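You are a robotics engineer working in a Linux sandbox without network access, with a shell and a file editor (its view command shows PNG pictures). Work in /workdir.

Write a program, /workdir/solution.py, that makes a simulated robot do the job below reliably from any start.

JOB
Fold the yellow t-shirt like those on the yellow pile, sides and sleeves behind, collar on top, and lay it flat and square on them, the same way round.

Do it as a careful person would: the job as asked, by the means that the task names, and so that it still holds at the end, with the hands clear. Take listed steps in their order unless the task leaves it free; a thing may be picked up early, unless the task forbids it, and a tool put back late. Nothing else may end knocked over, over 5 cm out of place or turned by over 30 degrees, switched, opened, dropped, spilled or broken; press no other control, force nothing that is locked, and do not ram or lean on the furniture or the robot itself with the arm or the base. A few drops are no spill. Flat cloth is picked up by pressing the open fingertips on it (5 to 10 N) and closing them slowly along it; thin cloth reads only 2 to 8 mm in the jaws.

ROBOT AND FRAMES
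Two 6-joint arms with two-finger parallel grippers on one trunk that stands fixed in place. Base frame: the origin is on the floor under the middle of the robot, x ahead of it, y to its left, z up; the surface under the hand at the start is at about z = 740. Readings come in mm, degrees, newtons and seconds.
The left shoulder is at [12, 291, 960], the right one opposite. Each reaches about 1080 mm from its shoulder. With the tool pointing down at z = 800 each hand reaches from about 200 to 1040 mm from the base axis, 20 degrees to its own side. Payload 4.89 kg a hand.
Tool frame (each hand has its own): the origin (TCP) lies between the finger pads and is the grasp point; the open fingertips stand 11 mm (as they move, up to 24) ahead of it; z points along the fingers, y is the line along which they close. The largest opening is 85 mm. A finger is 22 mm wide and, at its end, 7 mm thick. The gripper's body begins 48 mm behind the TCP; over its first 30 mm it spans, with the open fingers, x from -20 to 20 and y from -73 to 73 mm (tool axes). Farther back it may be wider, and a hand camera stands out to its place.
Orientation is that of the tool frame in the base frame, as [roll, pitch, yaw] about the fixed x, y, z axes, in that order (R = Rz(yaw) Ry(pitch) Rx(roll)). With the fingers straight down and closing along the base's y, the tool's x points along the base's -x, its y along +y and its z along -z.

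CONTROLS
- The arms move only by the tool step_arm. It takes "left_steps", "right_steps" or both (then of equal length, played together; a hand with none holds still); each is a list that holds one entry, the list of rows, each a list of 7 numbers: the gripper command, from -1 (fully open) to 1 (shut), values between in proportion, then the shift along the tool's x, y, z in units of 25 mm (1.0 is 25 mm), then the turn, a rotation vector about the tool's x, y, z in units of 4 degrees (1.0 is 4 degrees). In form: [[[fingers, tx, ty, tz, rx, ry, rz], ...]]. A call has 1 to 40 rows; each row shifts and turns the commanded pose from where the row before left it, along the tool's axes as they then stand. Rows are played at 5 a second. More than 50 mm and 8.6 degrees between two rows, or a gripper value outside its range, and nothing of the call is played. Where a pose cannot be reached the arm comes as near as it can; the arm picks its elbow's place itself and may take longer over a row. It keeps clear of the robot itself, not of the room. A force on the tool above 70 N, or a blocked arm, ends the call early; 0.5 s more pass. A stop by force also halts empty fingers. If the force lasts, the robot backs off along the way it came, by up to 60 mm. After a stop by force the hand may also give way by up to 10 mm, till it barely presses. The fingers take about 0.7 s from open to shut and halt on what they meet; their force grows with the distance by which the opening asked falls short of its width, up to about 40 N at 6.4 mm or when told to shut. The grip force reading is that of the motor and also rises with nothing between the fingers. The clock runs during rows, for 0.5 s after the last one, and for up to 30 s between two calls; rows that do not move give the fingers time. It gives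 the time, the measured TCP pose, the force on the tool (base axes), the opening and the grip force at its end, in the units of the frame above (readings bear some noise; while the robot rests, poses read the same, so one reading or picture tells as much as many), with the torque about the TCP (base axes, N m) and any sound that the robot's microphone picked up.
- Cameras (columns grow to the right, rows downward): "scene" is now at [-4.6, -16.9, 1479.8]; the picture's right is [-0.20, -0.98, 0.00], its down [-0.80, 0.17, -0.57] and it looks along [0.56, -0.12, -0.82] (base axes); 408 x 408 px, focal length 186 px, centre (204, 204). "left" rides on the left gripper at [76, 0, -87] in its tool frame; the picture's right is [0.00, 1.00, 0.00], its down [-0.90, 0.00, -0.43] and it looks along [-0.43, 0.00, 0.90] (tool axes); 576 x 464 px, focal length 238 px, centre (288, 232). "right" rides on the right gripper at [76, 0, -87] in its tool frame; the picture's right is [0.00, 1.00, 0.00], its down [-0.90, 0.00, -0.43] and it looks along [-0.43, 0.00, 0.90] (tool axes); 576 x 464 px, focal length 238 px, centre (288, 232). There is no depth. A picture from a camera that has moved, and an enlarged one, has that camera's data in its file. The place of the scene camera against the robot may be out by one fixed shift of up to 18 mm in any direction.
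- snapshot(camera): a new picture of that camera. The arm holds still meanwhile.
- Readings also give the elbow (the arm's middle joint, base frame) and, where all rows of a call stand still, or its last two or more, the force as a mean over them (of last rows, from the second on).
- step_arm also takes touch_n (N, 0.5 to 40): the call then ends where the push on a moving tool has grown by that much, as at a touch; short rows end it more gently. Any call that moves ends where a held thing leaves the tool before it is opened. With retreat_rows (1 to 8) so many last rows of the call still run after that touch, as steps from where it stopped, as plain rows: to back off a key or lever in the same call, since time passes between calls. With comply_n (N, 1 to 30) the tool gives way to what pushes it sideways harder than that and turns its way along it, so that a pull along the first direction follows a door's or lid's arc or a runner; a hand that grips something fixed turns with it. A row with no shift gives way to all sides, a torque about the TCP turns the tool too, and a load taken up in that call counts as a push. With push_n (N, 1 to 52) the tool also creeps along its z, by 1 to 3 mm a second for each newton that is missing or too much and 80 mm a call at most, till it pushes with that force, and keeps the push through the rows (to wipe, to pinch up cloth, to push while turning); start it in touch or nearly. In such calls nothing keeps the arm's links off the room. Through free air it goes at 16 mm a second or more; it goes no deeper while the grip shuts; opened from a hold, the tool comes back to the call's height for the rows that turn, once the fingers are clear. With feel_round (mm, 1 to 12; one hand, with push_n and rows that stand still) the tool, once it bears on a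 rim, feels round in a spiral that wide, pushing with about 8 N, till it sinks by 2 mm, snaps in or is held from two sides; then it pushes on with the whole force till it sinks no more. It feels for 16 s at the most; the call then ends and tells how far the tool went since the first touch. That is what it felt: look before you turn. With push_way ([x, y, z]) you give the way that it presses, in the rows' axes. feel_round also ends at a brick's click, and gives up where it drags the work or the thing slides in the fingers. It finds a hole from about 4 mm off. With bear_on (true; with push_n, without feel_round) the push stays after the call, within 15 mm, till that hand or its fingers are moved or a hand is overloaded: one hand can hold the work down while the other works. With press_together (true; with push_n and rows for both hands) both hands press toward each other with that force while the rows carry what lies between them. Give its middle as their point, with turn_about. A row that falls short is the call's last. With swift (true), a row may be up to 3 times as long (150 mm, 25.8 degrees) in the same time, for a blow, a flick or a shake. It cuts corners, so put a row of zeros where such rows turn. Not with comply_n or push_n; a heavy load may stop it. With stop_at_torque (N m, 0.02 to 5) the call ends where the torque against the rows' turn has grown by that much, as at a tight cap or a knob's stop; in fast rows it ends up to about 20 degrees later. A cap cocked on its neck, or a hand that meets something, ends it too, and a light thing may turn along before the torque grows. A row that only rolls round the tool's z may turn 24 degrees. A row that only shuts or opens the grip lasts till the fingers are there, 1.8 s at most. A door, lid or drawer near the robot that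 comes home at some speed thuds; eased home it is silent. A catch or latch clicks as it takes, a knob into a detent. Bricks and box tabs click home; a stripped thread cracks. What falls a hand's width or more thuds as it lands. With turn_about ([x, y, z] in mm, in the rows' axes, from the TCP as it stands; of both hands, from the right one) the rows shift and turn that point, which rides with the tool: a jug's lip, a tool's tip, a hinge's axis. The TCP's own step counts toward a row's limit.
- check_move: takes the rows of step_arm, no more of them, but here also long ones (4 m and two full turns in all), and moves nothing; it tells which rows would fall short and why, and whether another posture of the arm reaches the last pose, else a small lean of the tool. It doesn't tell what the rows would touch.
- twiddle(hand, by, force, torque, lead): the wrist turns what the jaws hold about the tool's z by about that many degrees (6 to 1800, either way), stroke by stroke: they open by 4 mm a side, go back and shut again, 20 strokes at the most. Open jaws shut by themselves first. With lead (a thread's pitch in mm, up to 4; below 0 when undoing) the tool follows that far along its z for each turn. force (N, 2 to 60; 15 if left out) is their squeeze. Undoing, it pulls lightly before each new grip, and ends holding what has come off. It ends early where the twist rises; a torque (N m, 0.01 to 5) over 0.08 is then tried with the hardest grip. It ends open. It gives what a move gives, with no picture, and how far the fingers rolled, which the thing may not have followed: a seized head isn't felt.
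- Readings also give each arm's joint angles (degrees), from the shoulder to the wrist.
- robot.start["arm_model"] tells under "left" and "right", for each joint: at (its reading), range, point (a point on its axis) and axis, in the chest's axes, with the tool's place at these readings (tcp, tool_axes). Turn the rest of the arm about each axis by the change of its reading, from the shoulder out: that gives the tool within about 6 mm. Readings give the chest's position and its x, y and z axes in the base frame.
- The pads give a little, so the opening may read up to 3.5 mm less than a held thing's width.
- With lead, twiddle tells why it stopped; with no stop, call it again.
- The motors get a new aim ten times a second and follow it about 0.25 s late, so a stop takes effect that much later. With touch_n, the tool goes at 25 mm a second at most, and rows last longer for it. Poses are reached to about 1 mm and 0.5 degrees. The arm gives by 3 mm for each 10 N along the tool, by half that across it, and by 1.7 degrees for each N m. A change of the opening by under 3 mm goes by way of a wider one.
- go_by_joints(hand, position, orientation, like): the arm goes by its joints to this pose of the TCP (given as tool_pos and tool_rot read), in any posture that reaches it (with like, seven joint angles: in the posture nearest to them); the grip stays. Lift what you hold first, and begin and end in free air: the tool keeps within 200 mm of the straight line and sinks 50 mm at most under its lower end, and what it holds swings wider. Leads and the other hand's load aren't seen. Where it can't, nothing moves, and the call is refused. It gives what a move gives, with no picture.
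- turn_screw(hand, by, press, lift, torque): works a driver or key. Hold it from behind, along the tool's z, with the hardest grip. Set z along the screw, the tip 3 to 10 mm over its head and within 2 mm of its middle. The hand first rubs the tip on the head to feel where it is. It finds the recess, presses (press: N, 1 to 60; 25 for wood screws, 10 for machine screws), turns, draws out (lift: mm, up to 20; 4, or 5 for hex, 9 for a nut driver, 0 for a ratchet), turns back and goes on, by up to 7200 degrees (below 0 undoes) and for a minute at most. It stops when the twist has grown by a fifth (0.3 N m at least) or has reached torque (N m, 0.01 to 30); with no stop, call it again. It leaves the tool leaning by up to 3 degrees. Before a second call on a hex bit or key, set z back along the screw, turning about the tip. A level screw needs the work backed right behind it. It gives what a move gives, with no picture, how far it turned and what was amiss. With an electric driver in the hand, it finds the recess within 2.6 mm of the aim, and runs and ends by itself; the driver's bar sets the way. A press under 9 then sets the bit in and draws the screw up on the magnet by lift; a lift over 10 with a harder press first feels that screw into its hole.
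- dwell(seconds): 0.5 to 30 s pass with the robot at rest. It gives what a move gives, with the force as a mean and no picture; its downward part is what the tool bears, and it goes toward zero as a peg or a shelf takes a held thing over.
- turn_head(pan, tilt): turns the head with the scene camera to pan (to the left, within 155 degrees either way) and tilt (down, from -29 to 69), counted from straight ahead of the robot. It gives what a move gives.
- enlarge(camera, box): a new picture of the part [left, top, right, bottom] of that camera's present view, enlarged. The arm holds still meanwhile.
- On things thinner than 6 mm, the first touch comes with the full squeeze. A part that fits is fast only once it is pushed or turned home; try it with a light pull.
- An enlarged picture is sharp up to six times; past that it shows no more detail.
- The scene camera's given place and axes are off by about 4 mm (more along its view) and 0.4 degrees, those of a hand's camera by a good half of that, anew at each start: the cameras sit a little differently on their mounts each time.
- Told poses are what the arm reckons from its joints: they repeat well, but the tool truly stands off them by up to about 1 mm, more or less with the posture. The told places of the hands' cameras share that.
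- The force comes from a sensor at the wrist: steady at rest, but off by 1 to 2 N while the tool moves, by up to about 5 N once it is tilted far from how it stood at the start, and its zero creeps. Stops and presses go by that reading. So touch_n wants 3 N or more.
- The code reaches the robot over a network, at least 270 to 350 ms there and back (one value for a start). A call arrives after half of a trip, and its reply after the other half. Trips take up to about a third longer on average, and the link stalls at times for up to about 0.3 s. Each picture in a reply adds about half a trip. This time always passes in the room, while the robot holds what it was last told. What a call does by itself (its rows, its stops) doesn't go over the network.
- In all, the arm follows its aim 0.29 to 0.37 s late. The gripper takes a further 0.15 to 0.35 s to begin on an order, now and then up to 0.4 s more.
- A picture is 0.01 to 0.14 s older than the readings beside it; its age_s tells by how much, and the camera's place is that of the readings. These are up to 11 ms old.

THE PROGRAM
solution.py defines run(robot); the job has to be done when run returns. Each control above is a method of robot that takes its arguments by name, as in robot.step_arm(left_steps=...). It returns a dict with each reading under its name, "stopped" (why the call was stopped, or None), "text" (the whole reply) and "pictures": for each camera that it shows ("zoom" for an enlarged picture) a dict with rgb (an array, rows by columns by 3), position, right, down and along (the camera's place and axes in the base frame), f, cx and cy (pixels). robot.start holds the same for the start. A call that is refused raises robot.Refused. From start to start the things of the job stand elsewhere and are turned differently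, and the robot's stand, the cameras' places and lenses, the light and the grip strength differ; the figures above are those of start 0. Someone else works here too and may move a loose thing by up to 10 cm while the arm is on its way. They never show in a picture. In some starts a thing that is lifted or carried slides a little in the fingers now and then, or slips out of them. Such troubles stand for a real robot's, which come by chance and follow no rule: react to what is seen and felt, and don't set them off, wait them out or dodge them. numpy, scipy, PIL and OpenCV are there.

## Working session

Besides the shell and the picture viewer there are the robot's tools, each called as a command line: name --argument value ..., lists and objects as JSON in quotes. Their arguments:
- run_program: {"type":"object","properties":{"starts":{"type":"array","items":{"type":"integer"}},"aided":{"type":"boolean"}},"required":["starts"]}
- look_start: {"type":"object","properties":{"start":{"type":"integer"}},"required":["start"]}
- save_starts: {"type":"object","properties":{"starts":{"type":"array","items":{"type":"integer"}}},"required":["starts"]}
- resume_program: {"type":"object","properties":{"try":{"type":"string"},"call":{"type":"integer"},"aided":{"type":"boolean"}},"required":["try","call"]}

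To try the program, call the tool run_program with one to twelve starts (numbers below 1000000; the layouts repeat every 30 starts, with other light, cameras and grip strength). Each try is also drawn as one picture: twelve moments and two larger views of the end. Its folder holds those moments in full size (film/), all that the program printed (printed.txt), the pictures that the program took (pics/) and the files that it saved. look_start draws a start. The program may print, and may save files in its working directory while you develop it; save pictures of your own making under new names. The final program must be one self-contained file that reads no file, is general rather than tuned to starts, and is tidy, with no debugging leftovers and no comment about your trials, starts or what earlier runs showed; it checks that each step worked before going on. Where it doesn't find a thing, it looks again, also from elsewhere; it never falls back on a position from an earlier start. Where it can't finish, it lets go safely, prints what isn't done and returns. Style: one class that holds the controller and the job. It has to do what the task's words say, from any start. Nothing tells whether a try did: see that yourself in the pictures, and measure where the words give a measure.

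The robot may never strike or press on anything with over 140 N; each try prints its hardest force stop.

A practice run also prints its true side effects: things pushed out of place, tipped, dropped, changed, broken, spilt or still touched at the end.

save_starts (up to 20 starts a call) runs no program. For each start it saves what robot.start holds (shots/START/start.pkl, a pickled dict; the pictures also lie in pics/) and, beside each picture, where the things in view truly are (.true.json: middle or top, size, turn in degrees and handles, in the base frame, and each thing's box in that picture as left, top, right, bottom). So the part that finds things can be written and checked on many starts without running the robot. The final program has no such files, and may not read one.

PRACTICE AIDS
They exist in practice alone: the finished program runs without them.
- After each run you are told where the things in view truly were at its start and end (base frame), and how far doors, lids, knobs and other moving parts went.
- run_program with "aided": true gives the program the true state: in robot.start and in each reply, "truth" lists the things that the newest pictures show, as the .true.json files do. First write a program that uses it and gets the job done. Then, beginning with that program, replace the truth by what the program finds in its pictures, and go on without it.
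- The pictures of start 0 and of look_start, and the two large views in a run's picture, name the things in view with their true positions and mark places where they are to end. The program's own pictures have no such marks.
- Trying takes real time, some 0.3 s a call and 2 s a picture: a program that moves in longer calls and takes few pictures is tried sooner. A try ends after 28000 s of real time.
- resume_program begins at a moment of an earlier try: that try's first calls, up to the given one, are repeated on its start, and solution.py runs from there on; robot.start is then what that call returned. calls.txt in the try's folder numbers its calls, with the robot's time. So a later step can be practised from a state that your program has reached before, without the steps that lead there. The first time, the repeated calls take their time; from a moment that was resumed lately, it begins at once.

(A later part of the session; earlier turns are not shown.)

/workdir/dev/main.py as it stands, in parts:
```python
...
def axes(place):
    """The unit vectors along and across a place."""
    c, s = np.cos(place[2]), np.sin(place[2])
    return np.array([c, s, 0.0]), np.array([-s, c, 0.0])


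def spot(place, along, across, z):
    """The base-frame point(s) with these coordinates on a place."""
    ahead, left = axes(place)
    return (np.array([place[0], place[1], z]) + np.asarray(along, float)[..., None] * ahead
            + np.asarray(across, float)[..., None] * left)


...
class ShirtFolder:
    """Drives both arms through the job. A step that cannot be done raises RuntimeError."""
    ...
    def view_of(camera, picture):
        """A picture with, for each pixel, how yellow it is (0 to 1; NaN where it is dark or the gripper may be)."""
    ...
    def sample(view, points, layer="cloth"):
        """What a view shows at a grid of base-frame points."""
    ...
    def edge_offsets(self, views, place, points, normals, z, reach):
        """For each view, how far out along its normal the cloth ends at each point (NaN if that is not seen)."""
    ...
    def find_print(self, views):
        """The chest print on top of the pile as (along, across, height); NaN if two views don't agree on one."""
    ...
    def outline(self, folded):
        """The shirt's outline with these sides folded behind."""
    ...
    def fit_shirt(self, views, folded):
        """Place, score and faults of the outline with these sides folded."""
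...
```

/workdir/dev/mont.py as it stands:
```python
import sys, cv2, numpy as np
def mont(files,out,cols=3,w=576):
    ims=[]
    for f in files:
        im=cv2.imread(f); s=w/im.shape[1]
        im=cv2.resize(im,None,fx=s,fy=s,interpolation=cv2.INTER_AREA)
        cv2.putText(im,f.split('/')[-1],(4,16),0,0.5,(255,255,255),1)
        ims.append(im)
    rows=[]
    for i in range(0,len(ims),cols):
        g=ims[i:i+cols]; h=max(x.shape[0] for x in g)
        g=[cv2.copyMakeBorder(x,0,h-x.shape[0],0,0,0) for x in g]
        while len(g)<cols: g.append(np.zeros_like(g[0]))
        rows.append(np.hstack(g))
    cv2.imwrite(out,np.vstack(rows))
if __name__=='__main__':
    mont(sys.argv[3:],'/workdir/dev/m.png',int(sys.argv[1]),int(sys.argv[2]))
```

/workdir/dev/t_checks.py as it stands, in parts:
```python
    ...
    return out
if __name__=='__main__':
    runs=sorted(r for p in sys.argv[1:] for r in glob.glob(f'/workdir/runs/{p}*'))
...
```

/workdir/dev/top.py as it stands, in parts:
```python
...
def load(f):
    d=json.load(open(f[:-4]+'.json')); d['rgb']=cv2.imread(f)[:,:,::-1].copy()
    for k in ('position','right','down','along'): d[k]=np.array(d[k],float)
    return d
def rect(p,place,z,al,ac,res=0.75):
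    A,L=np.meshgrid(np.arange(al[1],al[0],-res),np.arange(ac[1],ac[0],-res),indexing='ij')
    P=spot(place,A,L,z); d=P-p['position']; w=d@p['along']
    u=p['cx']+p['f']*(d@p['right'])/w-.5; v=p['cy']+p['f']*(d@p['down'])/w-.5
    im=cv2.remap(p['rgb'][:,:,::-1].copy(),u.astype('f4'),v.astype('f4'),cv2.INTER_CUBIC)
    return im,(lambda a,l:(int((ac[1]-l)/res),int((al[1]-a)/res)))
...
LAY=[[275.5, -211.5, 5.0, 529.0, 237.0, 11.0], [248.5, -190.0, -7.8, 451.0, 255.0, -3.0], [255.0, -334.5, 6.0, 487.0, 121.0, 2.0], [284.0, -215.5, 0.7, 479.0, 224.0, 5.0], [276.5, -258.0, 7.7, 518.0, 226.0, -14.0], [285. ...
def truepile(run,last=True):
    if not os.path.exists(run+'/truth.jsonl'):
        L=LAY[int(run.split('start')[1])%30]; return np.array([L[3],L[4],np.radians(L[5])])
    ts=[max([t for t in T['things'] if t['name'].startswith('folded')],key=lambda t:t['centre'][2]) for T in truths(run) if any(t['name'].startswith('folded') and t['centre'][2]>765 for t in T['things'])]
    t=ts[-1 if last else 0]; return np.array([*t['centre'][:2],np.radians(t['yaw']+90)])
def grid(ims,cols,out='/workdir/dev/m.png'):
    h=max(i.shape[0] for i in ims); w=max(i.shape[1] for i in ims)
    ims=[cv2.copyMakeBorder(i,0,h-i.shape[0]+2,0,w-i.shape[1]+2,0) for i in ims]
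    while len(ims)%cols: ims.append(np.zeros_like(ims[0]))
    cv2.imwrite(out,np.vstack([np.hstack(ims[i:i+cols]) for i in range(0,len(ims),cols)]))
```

View /workdir/dev/m.png

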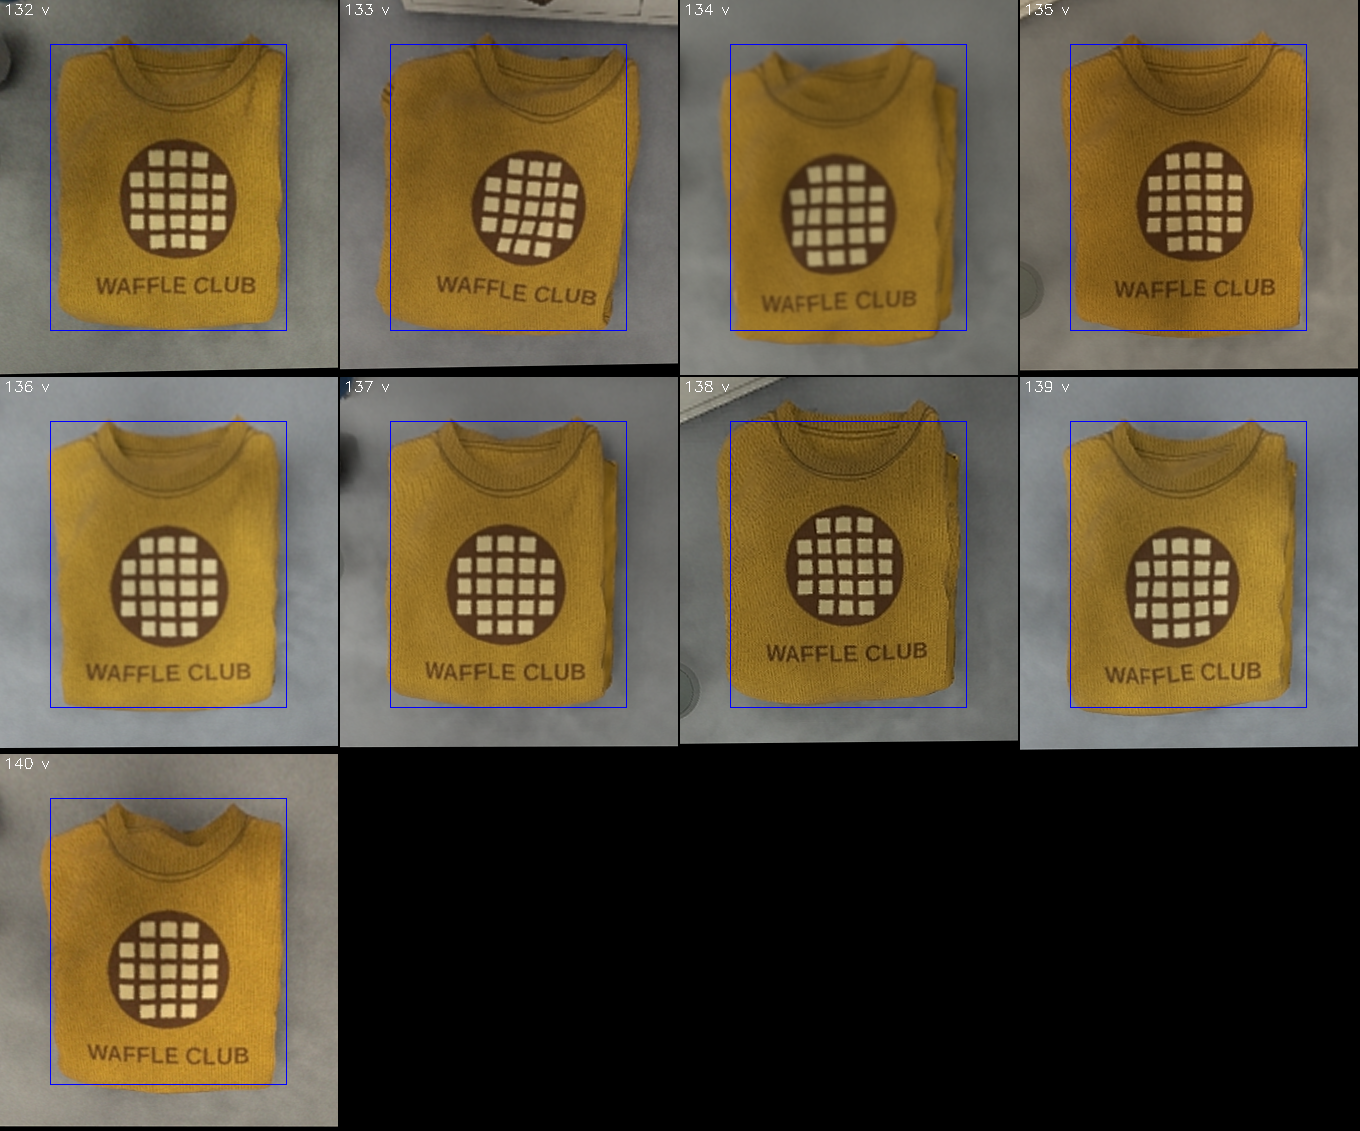

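```bash
cd /workdir && ls runs/022_start133/pics/*.png | xargs -n1 basename | tr '\n' ' '; cat runs/022_start133/calls.txt | cut -c1-150 | head -75; cat dev/top.py; cat dev/strips.py
```

```text
000_left.png 000_right.png 000_scene.png 002_left.png 005_left.png 008_left.png 009_right.png 014_left.png 015_right.png 025_left.png 026_right.png 031_left.png 032_right.png 043_left.png 044_right.png 049_left.png 050_right.png 057_left.png 058_right.png 087_left.png 089_left.png 1 2.8 s step_arm
2 3.2 s snapshot
3 5.1 s step_arm
4 5.5 s snapshot
5 10.2 s step_arm
6 10.6 s snapshot
7 11.2 s snapshot
8 13.5 s step_arm
9 15.6 s step_arm
10 17.4 s step_arm
11 17.8 s snapshot
12 18.4 s snapshot
13 26.2 s step_arm
14 29.6 s step_arm
15 34.2 s step_arm
16 36.2 s step_arm
17 38.0 s step_arm
18 40.0 s step_arm
19 40.4 s snapshot
20 41.0 s snapshot
21 43.3 s step_arm
22 45.5 s step_arm
23 47.3 s step_arm
24 47.7 s snapshot
25 48.3 s snapshot
26 52.6 s step_arm
27 56.5 s step_arm
28 61.1 s step_arm
29 62.9 s step_arm
30 64.7 s step_arm
31 66.9 s step_arm
32 70.5 s step_arm
33 70.8 s snapshot
34 71.4 s snapshot
35 73.8 s step_arm
36 75.8 s step_arm
37 77.6 s step_arm
38 78.0 s snapshot
39 78.6 s snapshot
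40 84.4 s step_arm
41 87.3 s step_arm
42 87.7 s check_move
43 91.7 s step_arm
44 92.1 s snapshot
45 92.6 s snapshot
46 97.5 s step_arm
47 99.5 s step_arm
48 100.9 s step_arm
49 103.4 s step_arm
50 106.4 s step_arm
51 107.8 s step_arm
52 109.4 s step_arm
53 112.4 s step_arm
54 113.9 s step_arm
55 115.9 s step_arm
56 118.9 s step_arm
57 120.3 s step_arm
58 122.3 s step_arm
59 125.3 s step_arm
60 126.7 s step_arm
61 128.5 s step_arm
62 131.6 s step_arm
63 132.9 s step_arm
64 134.8 s step_arm
65 138.3 s step_arm
66 141.9 s step_arm
67 142.2 s snapshot
68 144.3 s step_arm
69 144.6 s snapshot
"""top.py: rectified top-down crops. used as module"""
import json,cv2,numpy as np,sys,glob,os
sys.path.insert(0,'/workdir/dev'); from main_v1 import *
def load(f):
    d=json.load(open(f[:-4]+'.json')); d['rgb']=cv2.imread(f)[:,:,::-1].copy()
    for k in ('position','right','down','along'): d[k]=np.array(d[k],float)
    return d
def rect(p,place,z,al,ac,res=0.75):
    A,L=np.meshgrid(np.arange(al[1],al[0],-res),np.arange(ac[1],ac[0],-res),indexing='ij')
    P=spot(place,A,L,z); d=P-p['position']; w=d@p['along']
    u=p['cx']+p['f']*(d@p['right'])/w-.5; v=p['cy']+p['f']*(d@p['down'])/w-.5
    im=cv2.remap(p['rgb'][:,:,::-1].copy(),u.astype('f4'),v.astype('f4'),cv2.INTER_CUBIC)
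    return im,(lambda a,l:(int((ac[1]-l)/res),int((al[1]-a)/res)))
def truths(run):
    return [json.loads(l) for l in open(run+'/truth.jsonl')]
LAY=[[275.5, -211.5, 5.0, 529.0, 237.0, 11.0], [248.5, -190.0, -7.8, 451.0, 255.0, -3.0], [255.0, -334.5, 6.0, 487.0, 121.0, 2.0], [284.0, -215.5, 0.7, 479.0, 224.0, 5.0], [276.5, -258.0, 7.7, 518.0, 226.0, -14.0], [285.0, -158.0, -9.7, 618.0, 230.0, 12.0], [288.0, -214.0, -2.5, 575.0, 257.0, -10.0], [260.0, -163.5, -12.4, 582.0, 236.0, 15.0], [281.0, -292.5, -2.3, 519.0, 115.0, 18.0], [266.5, -197.5, -7.5, 428.0, 228.0, -12.0], [320.0, -180.0, -2.0, 615.0, 220.0, 8.0], [320.5, -345.5, 10.9, 594.0, 131.0, -6.0], [271.0, -239.5, 3.5, 580.0, 234.0, 12.0], [264.5, -169.0, -13.0, 630.0, 223.0, 3.0], [219.5, -162.5, -1.6, 544.0, 245.0, -5.0], [282.5, -185.0, -7.1, 573.0, 238.0, -27.0], [233.5, -208.0, 7.1, 493.0, 219.0, -5.0], [264.5, -249.0, 7.1, 576.0, 243.0, 3.0], [332.5, -223.0, 1.8, 656.0, 227.0, -24.0], [256.5, -219.0, 7.5, 493.0, 228.0, -3.0], [235.5, -193.5, -1.1, 553.0, 228.0, 2.0], [329.0, -156.0, -7.8, 657.0, 260.0, -4.0], [314.0, -166.0, 0.3, 469.0, 213.0, 14.0], [270.0, -190.5, -8.5, 498.0, 251.0, 24.0], [301.0, -169.5, 0.3, 460.0, 253.0, 3.0], [369.0, -187.5, -3.4, 649.0, 252.0, -13.0], [268.5, -178.0, -7.4, 511.0, 245.0, 8.0], [299.5, -225.5, -0.9, 589.0, 243.0, -8.0], [295.0, -197.0, 3.2, 569.0, 232.0, -6.0], [296.0, -238.5, 2.7, 441.0, 269.0, -10.0]]
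def truepile(run,last=True):
    if not os.path.exists(run+'/truth.jsonl'):
        L=LAY[int(run.split('start')[1])%30]; return np.array([L[3],L[4],np.radians(L[5])])
    ts=[max([t for t in T['things'] if t['name'].startswith('folded')],key=lambda t:t['centre'][2]) for T in truths(run) if any(t['name'].startswith('folded') and t['centre'][2]>765 for t in T['things'])]
    t=ts[-1 if last else 0]; return np.array([*t['centre'][:2],np.radians(t['yaw']+90)])
def grid(ims,cols,out='/workdir/dev/m.png'):
    h=max(i.shape[0] for i in ims); w=max(i.shape[1] for i in ims)
    ims=[cv2.copyMakeBorder(i,0,h-i.shape[0]+2,0,w-i.shape[1]+2,0) for i in ims]
    while len(ims)%cols: ims.append(np.zeros_like(ims[0]))
    cv2.imwrite(out,np.vstack([np.hstack(ims[i:i+cols]) for i in range(0,len(ims),cols)]))
"""strips.py RUN...: rectified hover views after fold 1 and of the strip, with edge profiles"""
from top import *
import re
ims=[]
runs=[r for p in sys.argv[1:] for r in glob.glob(f'/workdir/runs/{p}*')]
for run in sorted(runs,key=lambda r:int(r.split('start')[1])):
    L=[l for l in open(run+'/log.txt') if l.startswith('SHIRT')]
    pl=np.array(re.search(r'\[(.*?)\]',L[-1]).group(1).split(),float)
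    rs=sorted(glob.glob(run+'/pics/*_right.png')); ls=sorted(glob.glob(run+'/pics/*_left.png'))
    r=rs[5]; l=[f for f in ls if f<r][-1]
    vs=[ShirtFolder.view_of(h,load(f)) for h,f in (('left',l),('right',r))]
    f=ShirtFolder.__new__(ShirtFolder); f.pile_size=(214,184); f.folded={1,-1}
    pl,_,_=f.refine(vs,f.outline(),pl,TABLE+7)
    al=np.array([15.,60,110,160,219,280,330,370,405]); out=[]
    for h,side in enumerate((1,-1)):
        pts=np.column_stack([al,al*0+84*side]); n=np.tile([0.,side],(len(al),1))
        out.append(84+f.edge_offsets(vs,pl,pts,n,TABLE+8,30)[h])
    print(run.split('/')[-1],*[' '.join('%3.0f'%x for x in o)+' |' for o in out])
    a=rect(load(l),pl,748,(-30,470),(0,130),1.3)[0]; b=rect(load(r),pl,748,(-30,470),(-130,0),1.3)[0]
    im=np.hstack([a,b]); cv2.putText(im,run.split('start')[1],(3,14),0,.5,(255,255,255)); ims.append(im)
grid(ims,6)
```

```bash
cd /workdir/dev && cat > replay.py <<'E'
"""replay.py RUN...: rectified views (spread, after fold 1, at pinch 2, strip, at pinch 3) of unaided runs of main.py"""
import json,cv2,numpy as np,sys,glob,os
sys.path.insert(0,'/workdir/dev'); from main import *
from top import load,rect,grid,LAY
def new():
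    f=ShirtFolder.__new__(ShirtFolder); f.pile_size=np.array([214.,184]); f.folded=set(); f.shirt=None; return f
def pairs(run):
    rs=sorted(glob.glob(run+'/pics/*_right.png'))[1:]; ls=sorted(glob.glob(run+'/pics/*_left.png'))
    return [([f for f in ls if f<r][-1],r) for r in rs]
def views(p): return [ShirtFolder.view_of(h,load(x)) for h,x in zip(('left','right'),p)]
if __name__=='__main__':
    ims=[]
    for run in [r for p in sys.argv[1:] for r in sorted(glob.glob(f'/workdir/runs/{p}*'))]:
        P=pairs(run); f=new()
        for k,folded in ((0,set()),(2,{1}),(4,{1,-1})):
            vs=views(P[k]); pl,sc,fa,_=f.fit_shirt(vs,folded); print(run[-8:],k,np.round(pl,2),round(float(sc),2),fa.sum(axis=1))
            for j,v in enumerate(vs):
                im,px=rect(v,pl,744+2*len(folded),(-40,480),(-290,290),1.6)
                cv2.polylines(im,[np.array([px(*q) for q in f.outline(folded)])],True,(255,0,0),1)
                cv2.putText(im,run.split('start')[1]+' '+os.path.basename(P[k][j]),(3,14),0,.5,(255,255,255)); ims.append(im)
    grid(ims,3 if len(ims)>6 else 2)
E
python3 replay.py 022_start133 && python3 -c "
import cv2; i=cv2.imread('m.png'); print(i.shape)"
```

```text
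start133 0 [ 2.6687e+02 -1.6823e+02 -2.2000e-01] 0.66 [1 0]
start133 2 [ 2.9309e+02 -5.0810e+01 -2.0000e-01] 0.66 [2 0]
start133 4 [ 2.8267e+02 -8.0230e+01 -2.1000e-01] 0.87 [0 0]
(981, 730, 3)
```

View /workdir/dev/m.png

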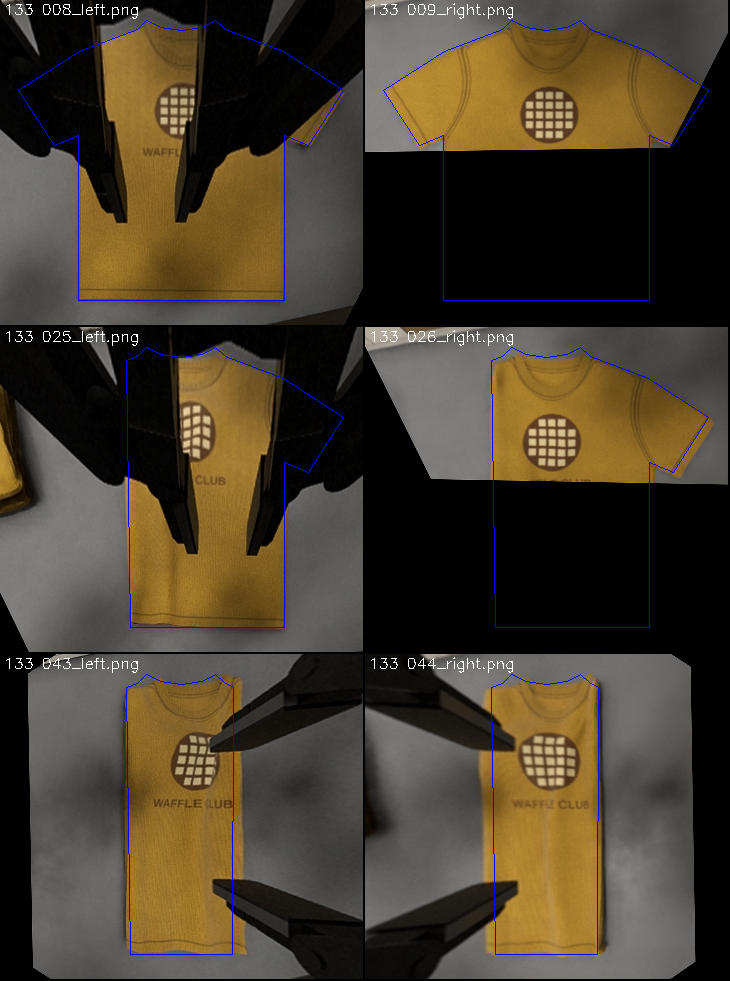

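```bash
cd /workdir/dev && cat > roll.py <<'E'
"""roll.py RUN...: where the print lies between the edges after fold 1 and in the strip; print's base-frame travel"""
from replay import *
def disc(v,pl,z):
    A,L=np.meshgrid(np.arange(240,365.),np.arange(-85,86.),indexing='ij')
    c=ShirtFolder.sample(v,spot(pl,A,L,z),'grey'); 
    rgb=np.asarray(v['rgb'],np.float32); v=dict(v,q=cv2.GaussianBlur(rgb[...,1]/(rgb[...,0]+1),(0,0),.7),b=cv2.GaussianBlur(rgb[...,2]/(rgb[...,0]+1),(0,0),.7))
    b=ShirtFolder.sample(v,spot(pl,A,L,z),'b'); g=c
    m=(np.nan_to_num(b)>np.nanpercentile(b,30)+0.3)&(g>np.nanmedian(g)*1.1)&(abs(L)<65)
    return (A[m].mean(),L[m].mean()) if m.sum()>200 else (np.nan,np.nan)
R=[]
for run in [r for p in sys.argv[1:] for r in sorted(glob.glob(f'/workdir/runs/{p}*'))]:
    P=pairs(run); f=new()
    if len(P)<7: continue
    row=[]; 
    vs=views(P[0]); pl0=f.fit_shirt(vs,set())[0]; d0=disc(vs[1],pl0,743)
    vs=views(P[2]); pl1=f.fit_shirt(vs,{1})[0]; d1=disc(vs[1],pl1,748); w1=spot(pl1,*d1,0)
    e1=84+f.edge_offsets(vs,pl1,np.array([[300.,84]]),np.array([[0.,1]]),748,30)[1][0]
    vs=views(P[4]); pl=f.fit_shirt(vs,{1,-1})[0]
    ds=np.array([disc(v,pl,752) for v in vs]); d=ds.mean(0); w=spot(pl,*d,0)
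    al=np.array([20.,110,219,300,390]); out=[]
    for h,side in enumerate((1,-1)):
        out.append(84+f.edge_offsets(vs,pl,np.column_stack([al,al*0+84*side]),np.tile([0.,side],(len(al),1)),748,30)[h])
    mid=(out[0][3]-out[1][3])/2
    print(run.split('/')[-1].replace('_start',' '),'f1 left %3.0f'%(e1-d1[1]),'| strip left %3.0f right %3.0f off %4.0f'%(out[0][3]-d[1],out[1][3]+d[1],d[1]-mid),'| print moved %3.0f'%((w-w1)@axes(pl1)[1]),'turn %4.1f'%np.degrees(pl[2]-pl1[2]),'| widths',' '.join('%3.0f'%x for x in out[0]+out[1]))
E
python3 roll.py 018 020 021 022
```

```text
018 100 f1 left  98 | strip left  86 right  80 off   -3 | print moved -42 turn -0.2 | widths 161 165 170 166 166
018 101 f1 left  87 | strip left  91 right  80 off   -6 | print moved -38 turn -0.4 | widths 177 175 175 170 171
018 102 f1 left  88 | strip left  86 right  86 off   -0 | print moved -35 turn -0.5 | widths 173 175 175 171 177
018 103 f1 left  89 | strip left  81 right  78 off   -1 | print moved -37 turn -0.2 | widths 161 163 165 160 160
018 104 f1 left  95 | strip left  89 right  73 off   -8 | print moved -44 turn  0.5 | widths 154 157 164 162 166
018 105 f1 left  90 | strip left  80 right  86 off    3 | print moved -33 turn -0.2 | widths 165 167 167 167 170
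018 106 f1 left  91 | strip left  88 right  77 off   -6 | print moved -38 turn -0.8 | widths 170 174 171 165 163
018 107 f1 left  97 | strip left  88 right  78 off   -5 | print moved -40 turn -0.6 | widths 169 171 171 166 165
018 108 f1 left  93 | strip left  90 right  88 off   -1 | print moved -34 turn  0.3 | widths 166 174 179 179 185
018 109 f1 left  87 | strip left  82 right  84 off    1 | print moved -33 turn -1.0 | widths 172 169 169 166 169
018 110 f1 left  86 | strip left  78 right  84 off    3 | print moved -35 turn -0.5 | widths 160 164 165 163 167
018 111 f1 left  92 | strip left  92 right  81 off   -6 | print moved -41 turn -0.3 | widths 172 175 176 173 174
020 72 f1 left  89 | strip left  83 right  90 off    4 | print moved -27 turn  0.0 | widths 165 169 172 173 177
020 73 f1 left  94 | strip left  88 right  81 off   -4 | print moved -39 turn  0.6 | widths 165 168 172 169 172
020 74 f1 left  88 | strip left  83 right  80 off   -1 | print moved -37 turn -0.9 | widths 165 168 167 163 162
020 75 f1 left  88 | strip left  88 right  86 off   -1 | print moved -32 turn -0.4 | widths 177 179 179 174 177
020 76 f1 left  95 | strip left  85 right  83 off   -1 | print moved -34 turn  0.2 | widths 169 169 172 168 169
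020 77 f1 left  97 | strip left  91 right  78 off   -7 | print moved -39 turn -0.6 | widths 170 172 175 170 168
020 78 f1 left  91 | strip left  86 right  81 off   -2 | print moved -38 turn -0.6 | widths 174 175 174 167 171
020 79 f1 left  98 | strip left  89 right  86 off   -2 | print moved -42 turn -1.4 | widths 167 173 176 175 175
020 80 f1 left  96 | strip left  89 right  74 off   -8 | print moved -44 turn -1.3 | widths 168 170 169 163 163
020 81 f1 left  91 | strip left  85 right  82 off   -1 | print moved -37 turn -0.6 | widths 165 168 171 167 168
020 82 f1 left  97 | strip left  88 right  79 off   -4 | print moved -39 turn -0.6 | widths 171 174 173 167 166
021 120 f1 left  88 | strip left  86 right  81 off   -2 | print moved -37 turn -0.6 | widths 172 172 172 166 168
021 121 f1 left  87 | strip left  85 right  79 off   -3 | print moved -37 turn -0.8 | widths 170 169 170 164 167
021 122 f1 left  93 | strip left  87 right  80 off   -3 | print moved -37 turn -0.4 | widths 171 171 172 167 170
021 123 f1 left  89 | strip left  86 right  79 off   -4 | print moved -40 turn -0.7 | widths nan 172 170 165 169
021 124 f1 left  90 | strip left  82 right  81 off   -1 | print moved -36 turn -0.1 | widths 165 166 167 163 167
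021 125 f1 left  94 | strip left  85 right nan off  nan | print moved -39 turn -1.9 | widths 173 174 173 nan 166
021 126 f1 left  89 | strip left  81 right  84 off    1 | print moved -33 turn  0.0 | widths 159 162 165 166 170
021 127 f1 left  93 | strip left  88 right  81 off   -4 | print moved -36 turn  0.4 | widths 166 169 172 168 172
021 128 f1 left  91 | strip left  86 right  80 off   -3 | print moved -37 turn -0.3 | widths 171 172 171 167 171
021 129 f1 left  89 | strip left  82 right  79 off   -2 | print moved -38 turn -0.1 | widths 164 164 165 162 164
021 130 f1 left  93 | strip left  84 right  82 off   -1 | print moved -34 turn  1.2 | widths 160 166 168 166 167
021 131 f1 left  94 | strip left  87 right  87 off    0 | print moved -39 turn -1.0 | widths 175 175 175 174 176
022 132 f1 left  92 | strip left  89 right  81 off   -4 | print moved -38 turn -0.6 | widths 168 172 173 170 172
022 133 f1 left  97 | strip left 102 right  73 off  -15 | print moved -39 turn -0.8 | widths 179 180 182 176 176
022 134 f1 left  89 | strip left  88 right  81 off   -4 | print moved -38 turn -1.1 | widths 172 176 178 169 171
022 135 f1 left  98 | strip left  89 right  85 off   -2 | print moved -36 turn -0.4 | widths 169 172 173 174 nan
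022 136 f1 left  88 | strip left  80 right  80 off   -0 | print moved -35 turn -0.3 | widths 162 163 163 160 162
022 137 f1 left  96 | strip left  90 right  77 off   -7 | print moved -43 turn -2.7 | widths 182 180 176 166 166
022 138 f1 left  97 | strip left  91 right  75 off   -8 | print moved -46 turn -2.2 | widths 169 171 172 166 160
022 139 f1 left  90 | strip left  85 right  79 off   -3 | print moved -36 turn -1.2 | widths 167 169 169 163 165
022 140 f1 left  96 | strip left  87 right  90 off    1 | print moved -32 turn  0.3 | widths 170 173 176 176 181
```

```bash
cd /workdir && python3 dev/mont.py 2 640 runs/022_start133/pics/{044_right,050_right,057_left,058_right}.png runs/022_start132/pics/{057_left,058_right}.png; python3 -c "
import cv2; i=cv2.imread('dev/m.png'); print(i.shape)"
```

```text
(1548, 1280, 3)
```

View /workdir/dev/m.png

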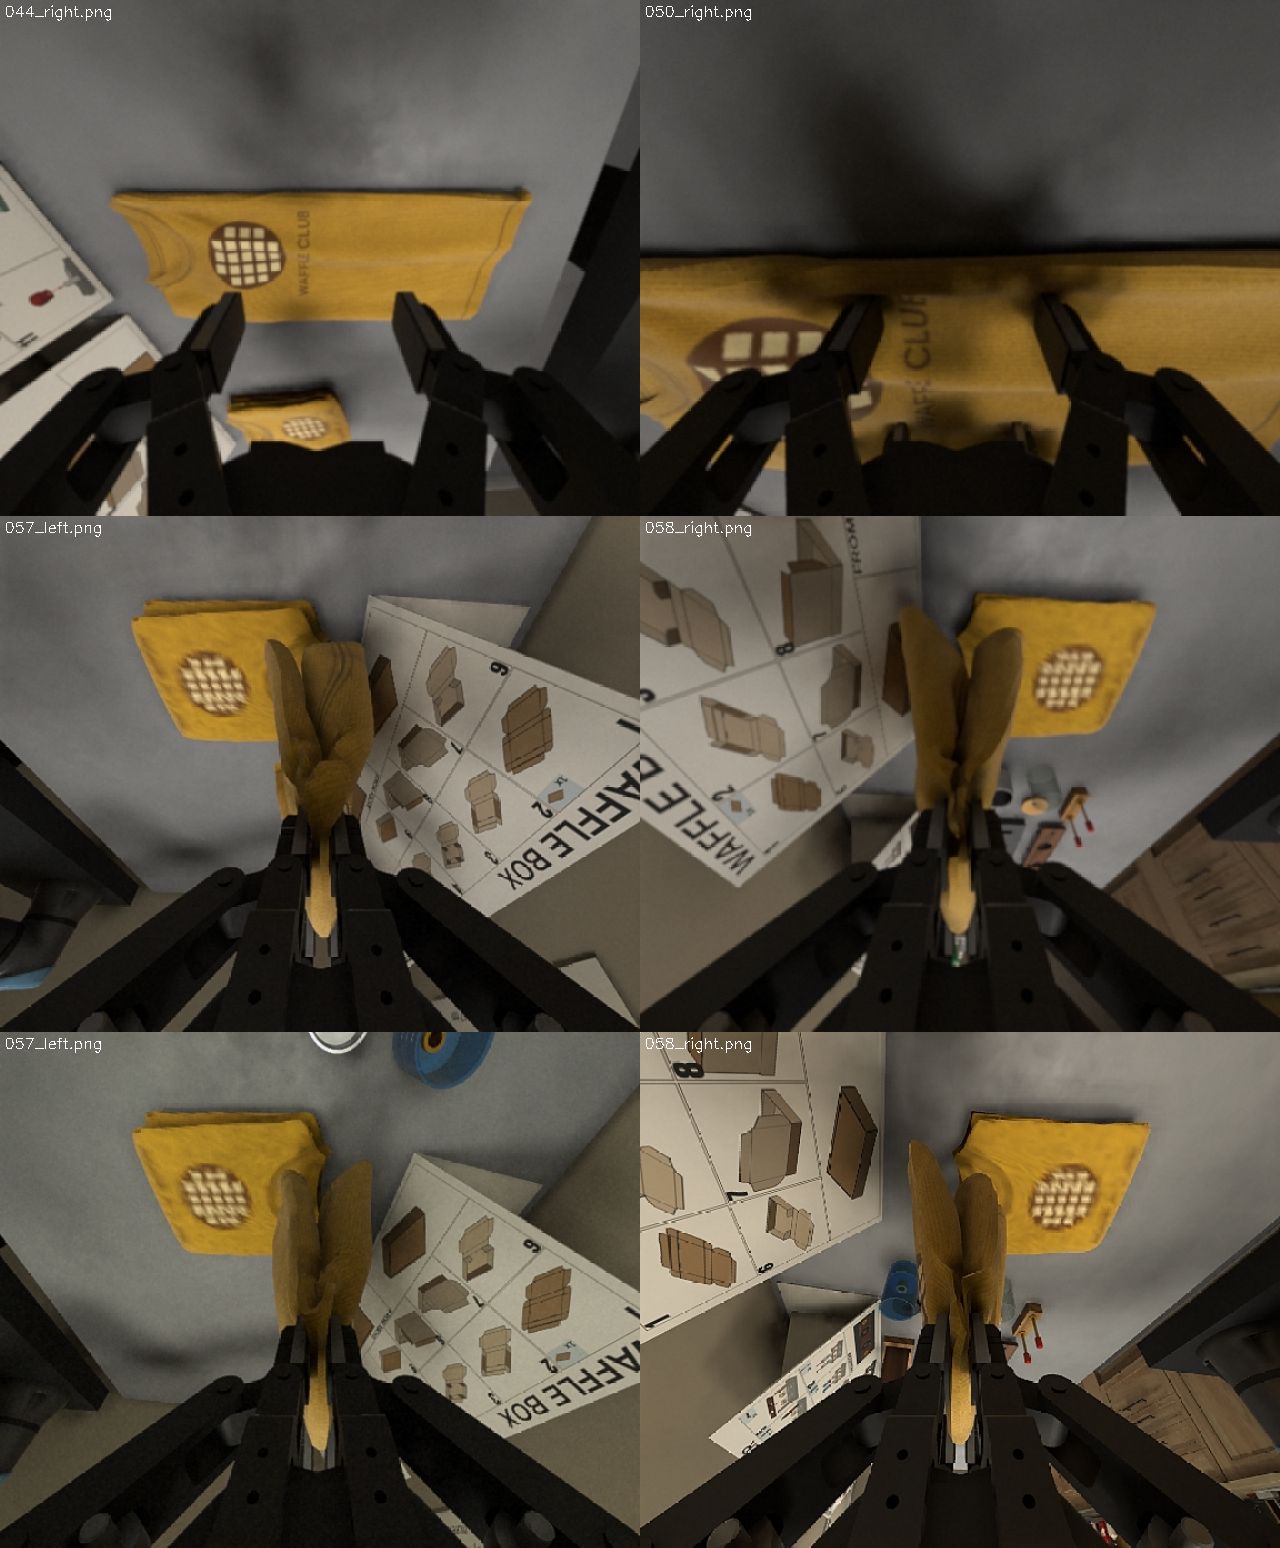

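```bash
cd /workdir/dev && cat > lat.py <<'E'
"""lat.py RUN...: strip fit against its near edges; final outline (stereo-free: each edge from the camera over it)"""
from replay import *
from top import truepile
def final(run):
    pl=truepile(run); fs=sorted(glob.glob(run+'/pics/*_left.png'))[-2:]; vs=[ShirtFolder.view_of('x',load(f)) for f in fs]
    f=new(); al=np.array([-80.,-40,0,40,70]); out=[]
    for h,side in enumerate((1,-1)):
        out.append(90+f.edge_offsets(vs,pl,np.column_stack([al,al*0+90*side]),np.tile([0.,side],(5,1)),795,25)[h])
    f.pile=pl; f.pile_top=782
    vs=[ShirtFolder.view_of('left',load(x)) for x in fs]
    return out,f.find_print(vs)
if __name__=='__main__':
  R=[]
  for run in [r for p in sys.argv[1:] for r in sorted(glob.glob(f'/workdir/runs/{p}*'))]:
    P=pairs(run); f=new()
    if len(P)<7: continue
    vs=views(P[4]); pl=f.fit_shirt(vs,{1,-1})[0]
    al=np.array([20.,110,219,300,390]); near=[]; far=[]
    for h,side in enumerate((1,-1)):
        o=84+f.edge_offsets(vs,pl,np.column_stack([al,al*0+84*side]),np.tile([0.,side],(len(al),1)),747,30); near.append(o[h]); far.append(o[1-h])
    mid=(near[0]-near[1])/2; ok=np.isfinite(mid); c=np.polyfit(al[ok]-218,mid[ok],1)
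    out,pr=final(run)
    R.append([c[1],np.degrees(c[0]),np.nanmean(out[0]),np.nanmean(out[1]),pr[1],pr[0],pr[2]-782])
    print(run.split('/')[-1].replace('_start',' '),'mid %4.1f turn %4.1f'%tuple(R[-1][:2]),'far-near %2.0f %2.0f'%(np.nanmean(far[0]-near[0]),np.nanmean(far[1]-near[1])),'| end left %3.0f right %3.0f print across %3.0f along %3.0f z %2.0f'%tuple(R[-1][2:]))
  R=np.array(R); np.set_printoptions(precision=2,suppress=True); print(np.nanmedian(R,0),np.nanstd(R,0)); print(np.corrcoef(R[np.isfinite(R).all(1)].T)[:2])
E
python3 lat.py 021 022 020_start7 020_start80 020_start81
```

```text
021 120 mid  1.5 turn  0.5 far-near nan nan | end left  87 right  93 print across  -8 along -16 z 32
021 121 mid  1.4 turn  0.5 far-near nan nan | end left  91 right  85 print across  -2 along -23 z 33
021 122 mid  1.3 turn  0.5 far-near nan nan | end left  89 right  87 print across  -6 along -16 z 32
021 123 mid  1.0 turn  0.5 far-near nan nan | end left  92 right  86 print across  -2 along -17 z 35
021 124 mid  1.3 turn  0.3 far-near nan nan | end left  89 right  87 print across   0 along -19 z 33
021 125 mid  2.5 turn  1.4 far-near nan nan | end left  92 right  87 print across   1 along -17 z 26
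021 126 mid  1.1 turn  0.3 far-near nan nan | end left  95 right  85 print across   6 along -16 z 27
021 127 mid  1.2 turn  0.4 far-near nan nan | end left  92 right  87 print across   0 along -16 z 37
021 128 mid  1.2 turn  0.4 far-near nan nan | end left  88 right  91 print across  -8 along -18 z 28
021 129 mid  1.3 turn  0.4 far-near nan nan | end left  89 right  88 print across  -1 along -13 z 34
021 130 mid  0.9 turn  0.3 far-near nan nan | end left  90 right  84 print across   4 along -22 z 25
021 131 mid  1.5 turn  0.6 far-near nan nan | end left  97 right  86 print across  -2 along -21 z 27
022 132 mid  1.3 turn  0.4 far-near nan nan | end left  88 right  88 print across  -7 along -12 z 31
022 133 mid  1.1 turn  0.6 far-near nan nan | end left  97 right  95 print across -18 along -18 z 23
022 134 mid  1.7 turn  0.7 far-near nan nan | end left  95 right  84 print across   6 along -23 z 35
022 135 mid  1.0 turn  0.5 far-near nan nan | end left  94 right  92 print across  -7 along -14 z 32
022 136 mid  1.2 turn  0.4 far-near nan nan | end left  90 right  85 print across  -2 along -19 z 32
022 137 mid  2.6 turn  1.0 far-near nan nan | end left  94 right  84 print across   2 along -19 z 31
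022 138 mid  2.4 turn  1.2 far-near nan nan | end left  96 right  85 print across   0 along  -4 z 32
022 139 mid  1.4 turn  0.6 far-near nan nan | end left  94 right  82 print across   5 along -18 z 34
022 140 mid  1.1 turn  0.6 far-near nan nan | end left  95 right  89 print across  -2 along -24 z 29
020 72 mid  1.2 turn  0.3 far-near nan nan | end left  99 right  84 print across   6 along -28 z 23
020 73 mid  1.0 turn  0.6 far-near nan nan | end left  94 right  84 print across   3 along -19 z 36
020 74 mid  0.7 turn -0.0 far-near nan nan | end left  91 right  86 print across   2 along -16 z 22
020 75 mid  0.5 turn  0.3 far-near nan nan | end left  99 right  83 print across   3 along -25 z 38
020 76 mid  1.1 turn  0.4 far-near nan nan | end left  90 right  85 print across   0 along -13 z 29
020 77 mid  1.7 turn  0.7 far-near nan nan | end left  95 right  84 print across  -1 along  -7 z 28
020 78 mid  1.4 turn  0.5 far-near nan nan | end left  91 right  85 print across  -3 along -25 z 33
020 79 mid  1.5 turn  0.5 far-near nan nan | end left  92 right  85 print across   2 along -15 z 30
020 80 mid  1.6 turn  0.8 far-near nan nan | end left  91 right  87 print across   0 along  -4 z 35
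020 81 mid  1.3 turn  0.4 far-near nan nan | end left  89 right  89 print across  -5 along -14 z 36
[  1.27   0.48  91.91  85.55   0.   -17.    32.  ] [0.45 0.28 3.22 2.94 5.03 5.54 4.2 ]
[[ 1.    0.9   0.04 -0.09  0.1   0.31 -0.03]
 [ 0.9   1.    0.2  -0.05  0.02  0.31  0.05]]/workdir/dev/lat.py:24: RuntimeWarning: Mean of empty slice
  print(run.split('/')[-1].replace('_start',' '),'mid %4.1f turn %4.1f'%tuple(R[-1][:2]),'far-near %2.0f %2.0f'%(np.nanmean(far[0]-near[0]),np.nanmean(far[1]-near[1])),'| end left %3.0f right %3.0f print across %3.0f along %3.0f z %2.0f'%tuple(R[-1][2:]))
```

```bash
cd /workdir/dev && cat hmap.py; cat x6.py; python3 hmap.py 021 2>&1 | tail -14
```

```text
from top import *
ims=[]
runs=[r for p in sys.argv[1:] for r in glob.glob(f'/workdir/runs/{p}*')]
for run in sorted(runs,key=lambda r:int(r.split('start')[1])):
    fs=sorted(glob.glob(run+'/pics/*_left.png'))[-2:]; pl=truepile(run)
    ps=[load(f) for f in fs]; zs=np.arange(765,835,1.); C=[]
    for z in zs:
        g=[cv2.cvtColor(rect(p,pl,z,(-130,130),(-110,110),1.0)[0],cv2.COLOR_BGR2GRAY).astype('f4') for p in ps]
        g=[cv2.GaussianBlur(x,(0,0),1.0)-cv2.GaussianBlur(x,(0,0),6) for x in g]; B=lambda x:cv2.GaussianBlur(x,(0,0),9)
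        C.append(B(g[0]*g[1])/np.sqrt(B(g[0]**2)*B(g[1]**2)+1e-4))
    C=np.array(C); h=zs[C.argmax(0)]-782; ok=C.max(0)>0.45
    im=cv2.applyColorMap(np.clip(h*255/45,0,255).astype('u1'),cv2.COLORMAP_JET); im[~ok]=0
    T=[t for T in truths(run) for t in T['things'] if t['name']=='yellow t-shirt'][-1] if os.path.exists(run+'/truth.jsonl') else {'top_z':782}
    cv2.putText(im,run.split('start')[1]+' top %d'%(T['top_z']-782),(3,14),0,.5,(255,255,255))
    for y in range(40,240,45):
        for x in range(40,200,45):
            if ok[y,x]: cv2.putText(im,'%d'%h[y,x],(x-8,y+4),0,.4,(0,0,0))
    ims.append(im)
grid(ims,6)
class X(Dev):
    """pat variants, with the top after each pat"""
    ncarry = 0; inject = None
    def carry(self, *stations, step, hold=0):
        self.ncarry += 1; plan = self.inject
        if plan and plan[0] == self.ncarry:
            rows = self.rows(stations, step); self.play({h: r[:plan[2]] for h, r in rows.items()})
            self.grip(25.0, hold=3, hands=[plan[1]]); self.note("slip"); return False
        return super().carry(*stations, step=step, hold=hold)
    def pat_flat(self):
        W, F, pats = [(24.0, 8, PATS), (24.0, 14, PATS), (50.0, 12, ((-65, 74), (-65, 50), (0, 76), (52, 78), (30, 50)))][self.var]
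        def at(along, across, height):
            return self.side_by_side(self.pile, along, across, 10, self.pile_top + tip_length(W) + height, W)
        self.look("left"); self.note("released")
        for along, across in pats:
            self.move(at(along, across, 55), at(along, across, 26), step=25.0)
            self.grip(W, 10, push_n=F)
            self.move(at(along, across, 55), step=25.0)
            self.look("left"); self.note("patted")
        self.move(at(0, 110, 170))
        self.move({"right": (spot(self.pile, -100, -400, TABLE + 230), pointing_down(-axes(self.pile)[0]), FULL_OPENING)})
def run(robot):
    x = X(robot); k = layout(robot); x.var = k % 3
    x.inject = {22: (5, "left", 2), 23: (3, "right", 8)}.get(k)
    log("VARIANT", x.var)
    x.run()
```

View /workdir/dev/m.png

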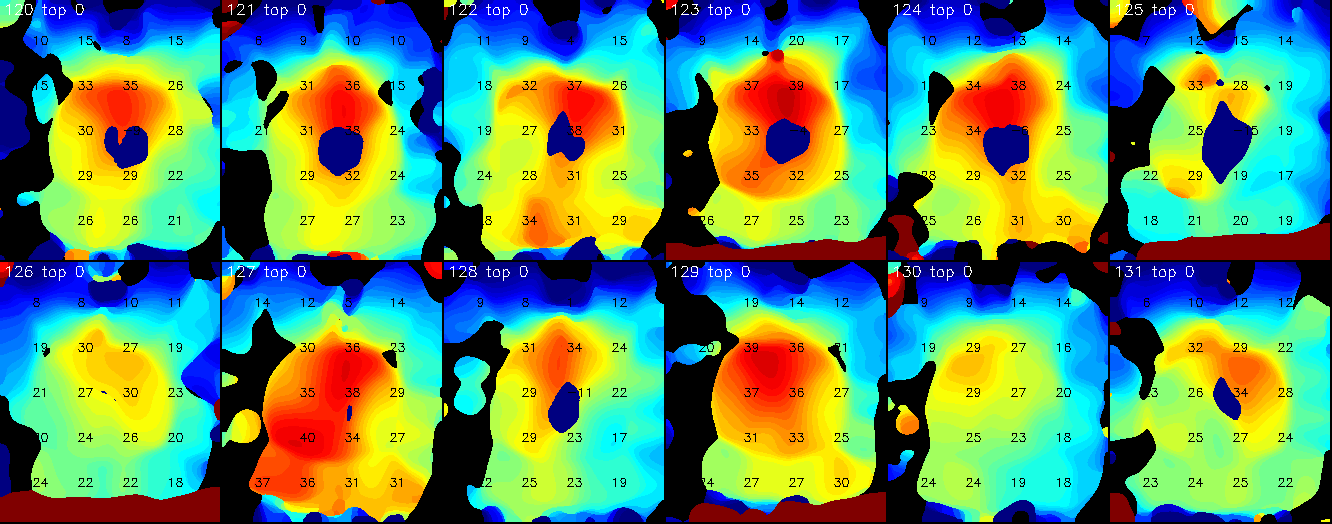

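```bash
cd /workdir && sed -n 1,200p dev/x5.py | grep -n -i -A14 "def pat" | head -40; for r in runs/019_start*; do echo -n "${r##*start}: "; grep -A1 -E "^(RELEASED|PATTED|END)" $r/log.txt | grep -o "top [-0-9.]*" | tr '\n' ' ' | sed 's/top //g'; echo; done; echo; for r in runs/020_start*; do echo -n "${r##*start} $(grep VARIANT $r/log.txt): "; grep -A1 -E "^(RELEASED|PATTED|END)" $r/log.txt | grep -o "top [-0-9.]*" | tr '\n' ' '| sed 's/top //g'; echo -n " strip: "; grep -A1 -E "^SHIRT" $r/log.txt | grep -o "top [-0-9.]*" | tr '\n' ' '| sed 's/top //g'; echo; done
```

```text
37:    def pat_flat(self):
38-        super().pat_flat(); self.look("left"); self.note("patted")
39-        tool = pointing_down(-axes(self.pile)[0]); top = self.pile_top + tip_length(0.0)
40-        for along in (50, 20, -15):
41-            at = lambda h: {"left": (spot(self.pile, along, 0, top + h), tool, 0.0)}
42-            self.move(at(60), at(34), step=25.0); self.grip(0.0, 8, hands=["left"], push_n=8); self.move(at(60), step=25.0)
43-def run(robot):
44-    x = X(robot); x.var = layout(robot) % 12
45-    log("VARIANT", x.var)
46-    x.run()
60: 43.0 34.0 33.0 
61: 43.0 38.0 258.0 
62: 46.0 41.0 37.0 
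63: 42.0 35.0 35.0 
64: 57.0 49.0 48.0 
65: 47.0 39.0 246.0 
66: 
67: 
68: 
69: 43.0 37.0 36.0 
70: 55.0 43.0 42.0 
71: 39.0 35.0 32.0 

72 VARIANT 0: 40.0 33.0 32.0 33.0 31.0 31.0 31.0  strip: 8.0 21.0 23.0 
73 VARIANT 1: 41.0 40.0 40.0 40.0 38.0 38.0 38.0  strip: 10.0 21.0 25.0 
74 VARIANT 2: 38.0 38.0 38.0 36.0 34.0 31.0 31.0  strip: 8.0 22.0 24.0 
75 VARIANT 0: 41.0 41.0 41.0 39.0 38.0 38.0 38.0  strip: 8.0 21.0 24.0 
76 VARIANT 1: 42.0 42.0 42.0 42.0 39.0 39.0 39.0  strip: 8.0 20.0 25.0 
77 VARIANT 2: 39.0 38.0 37.0 35.0 34.0 33.0 33.0  strip: 9.0 23.0 26.0 
78 VARIANT 0: 36.0 36.0 36.0 36.0 36.0 36.0 36.0  strip: 9.0 22.0 26.0 
79 VARIANT 1: 42.0 42.0 41.0 42.0 38.0 37.0 37.0  strip: 9.0 21.0 25.0 
80 VARIANT 2: 44.0 42.0 40.0 39.0 37.0 38.0 38.0  strip: 11.0 21.0 26.0 
81 VARIANT 0: 42.0 42.0 42.0 42.0 40.0 39.0 39.0  strip: 8.0 22.0 25.0 
82 VARIANT 1: 42.0 41.0 41.0 37.0 36.0 36.0 36.0  strip: 8.0 21.0 25.0 58.0 
83 VARIANT 2:  strip: 8.0 22.0 39.0 
```

```bash
cd /workdir && cp dev/main.py dev/main_v2.py && cat > solution.py <<'E'
import numpy as np
def run(robot):
    for cam in ("left", "right"):
        r = robot.snapshot(camera=cam)
        for t in r.get("truth") or []:
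            if t["name"] == "yellow t-shirt": print(t["own_corners"], t["neck"], t["top_z"])
    p = robot.snapshot(camera="scene")["pictures"]["scene"]
    d = np.array([510., -130, 790]) - p["position"]; w = d @ p["along"]
    u, v = p["cx"] + p["f"] * (d @ p["right"]) / w, p["cy"] + p["f"] * (d @ p["down"]) / w
    robot.enlarge(camera="scene", box=[int(u - 60), int(v - 60), int(u + 60), int(v + 60)])
    print(robot.start["left_tool_pos"], robot.start["right_tool_pos"], robot.start["left_gripper_width"], robot.start["right_gripper_width"])
E
```

```text
(no output)
```

resume_program --try "022_start133" --call 27 --aided true

```text
start 133: the program ran to its end; ended at 59 s after 4 calls; force stops 0; side effects: kids tee is still touched; picture: runs/023_start133/film.png
truly, at the start (base frame, mm): yellow t-shirt middle [490.0, -221.0, 742.0], its own corners (two of the hem, then the upper outer ends) [[302.0, -7.0, 742.0], [227.0, -331.0, 742.0], [545.0, -493.0, 743.0], [659.0, -1.0, 743.0]], the middle of its top edge [688.0, -267.0, 742.0], 100% lying open; folded yellow t-shirt middle [630.0, 224.0, 771.0], turned -87.0 degrees; folded yellow t-shirt middle [641.0, 230.0, 750.0], turned -89.0 degrees; leaflet middle [882.0, 120.0, 873.0], turned -90.0 degrees
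truly, at the end (base frame, mm): yellow t-shirt middle [531.0, -32.0, 809.0], its own corners (two of the hem, then the upper outer ends) [[301.0, -40.0, 742.0], [302.0, 19.0, 831.0], [613.0, -102.0, 759.0], [609.0, -119.0, 765.0]], the middle of its top edge [728.0, -60.0, 842.0], 27% lying open; leaflet middle [882.0, 120.0, 873.0], turned -90.0 degrees; folded yellow t-shirt middle [630.0, 224.0, 771.0], turned -87.0 degrees; leaflet middle [882.0, -330.0, 873.0], turned -90.0 degrees; folded yellow t-shirt middle [641.0, 230.0, 750.0], turned -89.0 degrees
[[301.0, -40.0, 742.0], [302.0, 18.0, 831.0], [613.0, -102.0, 759.0], [609.0, -119.0, 765.0]] [728.0, -60.0, 842.0] 912.0
[[301.0, -40.0, 742.0], [302.0, 19.0, 831.0], [613.0, -102.0, 759.0], [609.0, -119.0, 765.0]] [728.0, -60.0, 842.0] 912.0
[328.7, 23.1, 925.3] [704.1, -54.7, 926.2] 3.5 3.5
```

```bash
cd /workdir && ls runs/023_start133/pics; python3 dev/mont.py 2 640 $(ls runs/023_start133/pics/*.png | tail -4)
```

```text
037_left.json
037_left.png
038_right.json
038_right.png
039_scene.json
039_scene.png
040_zoom.json
040_zoom.png
```

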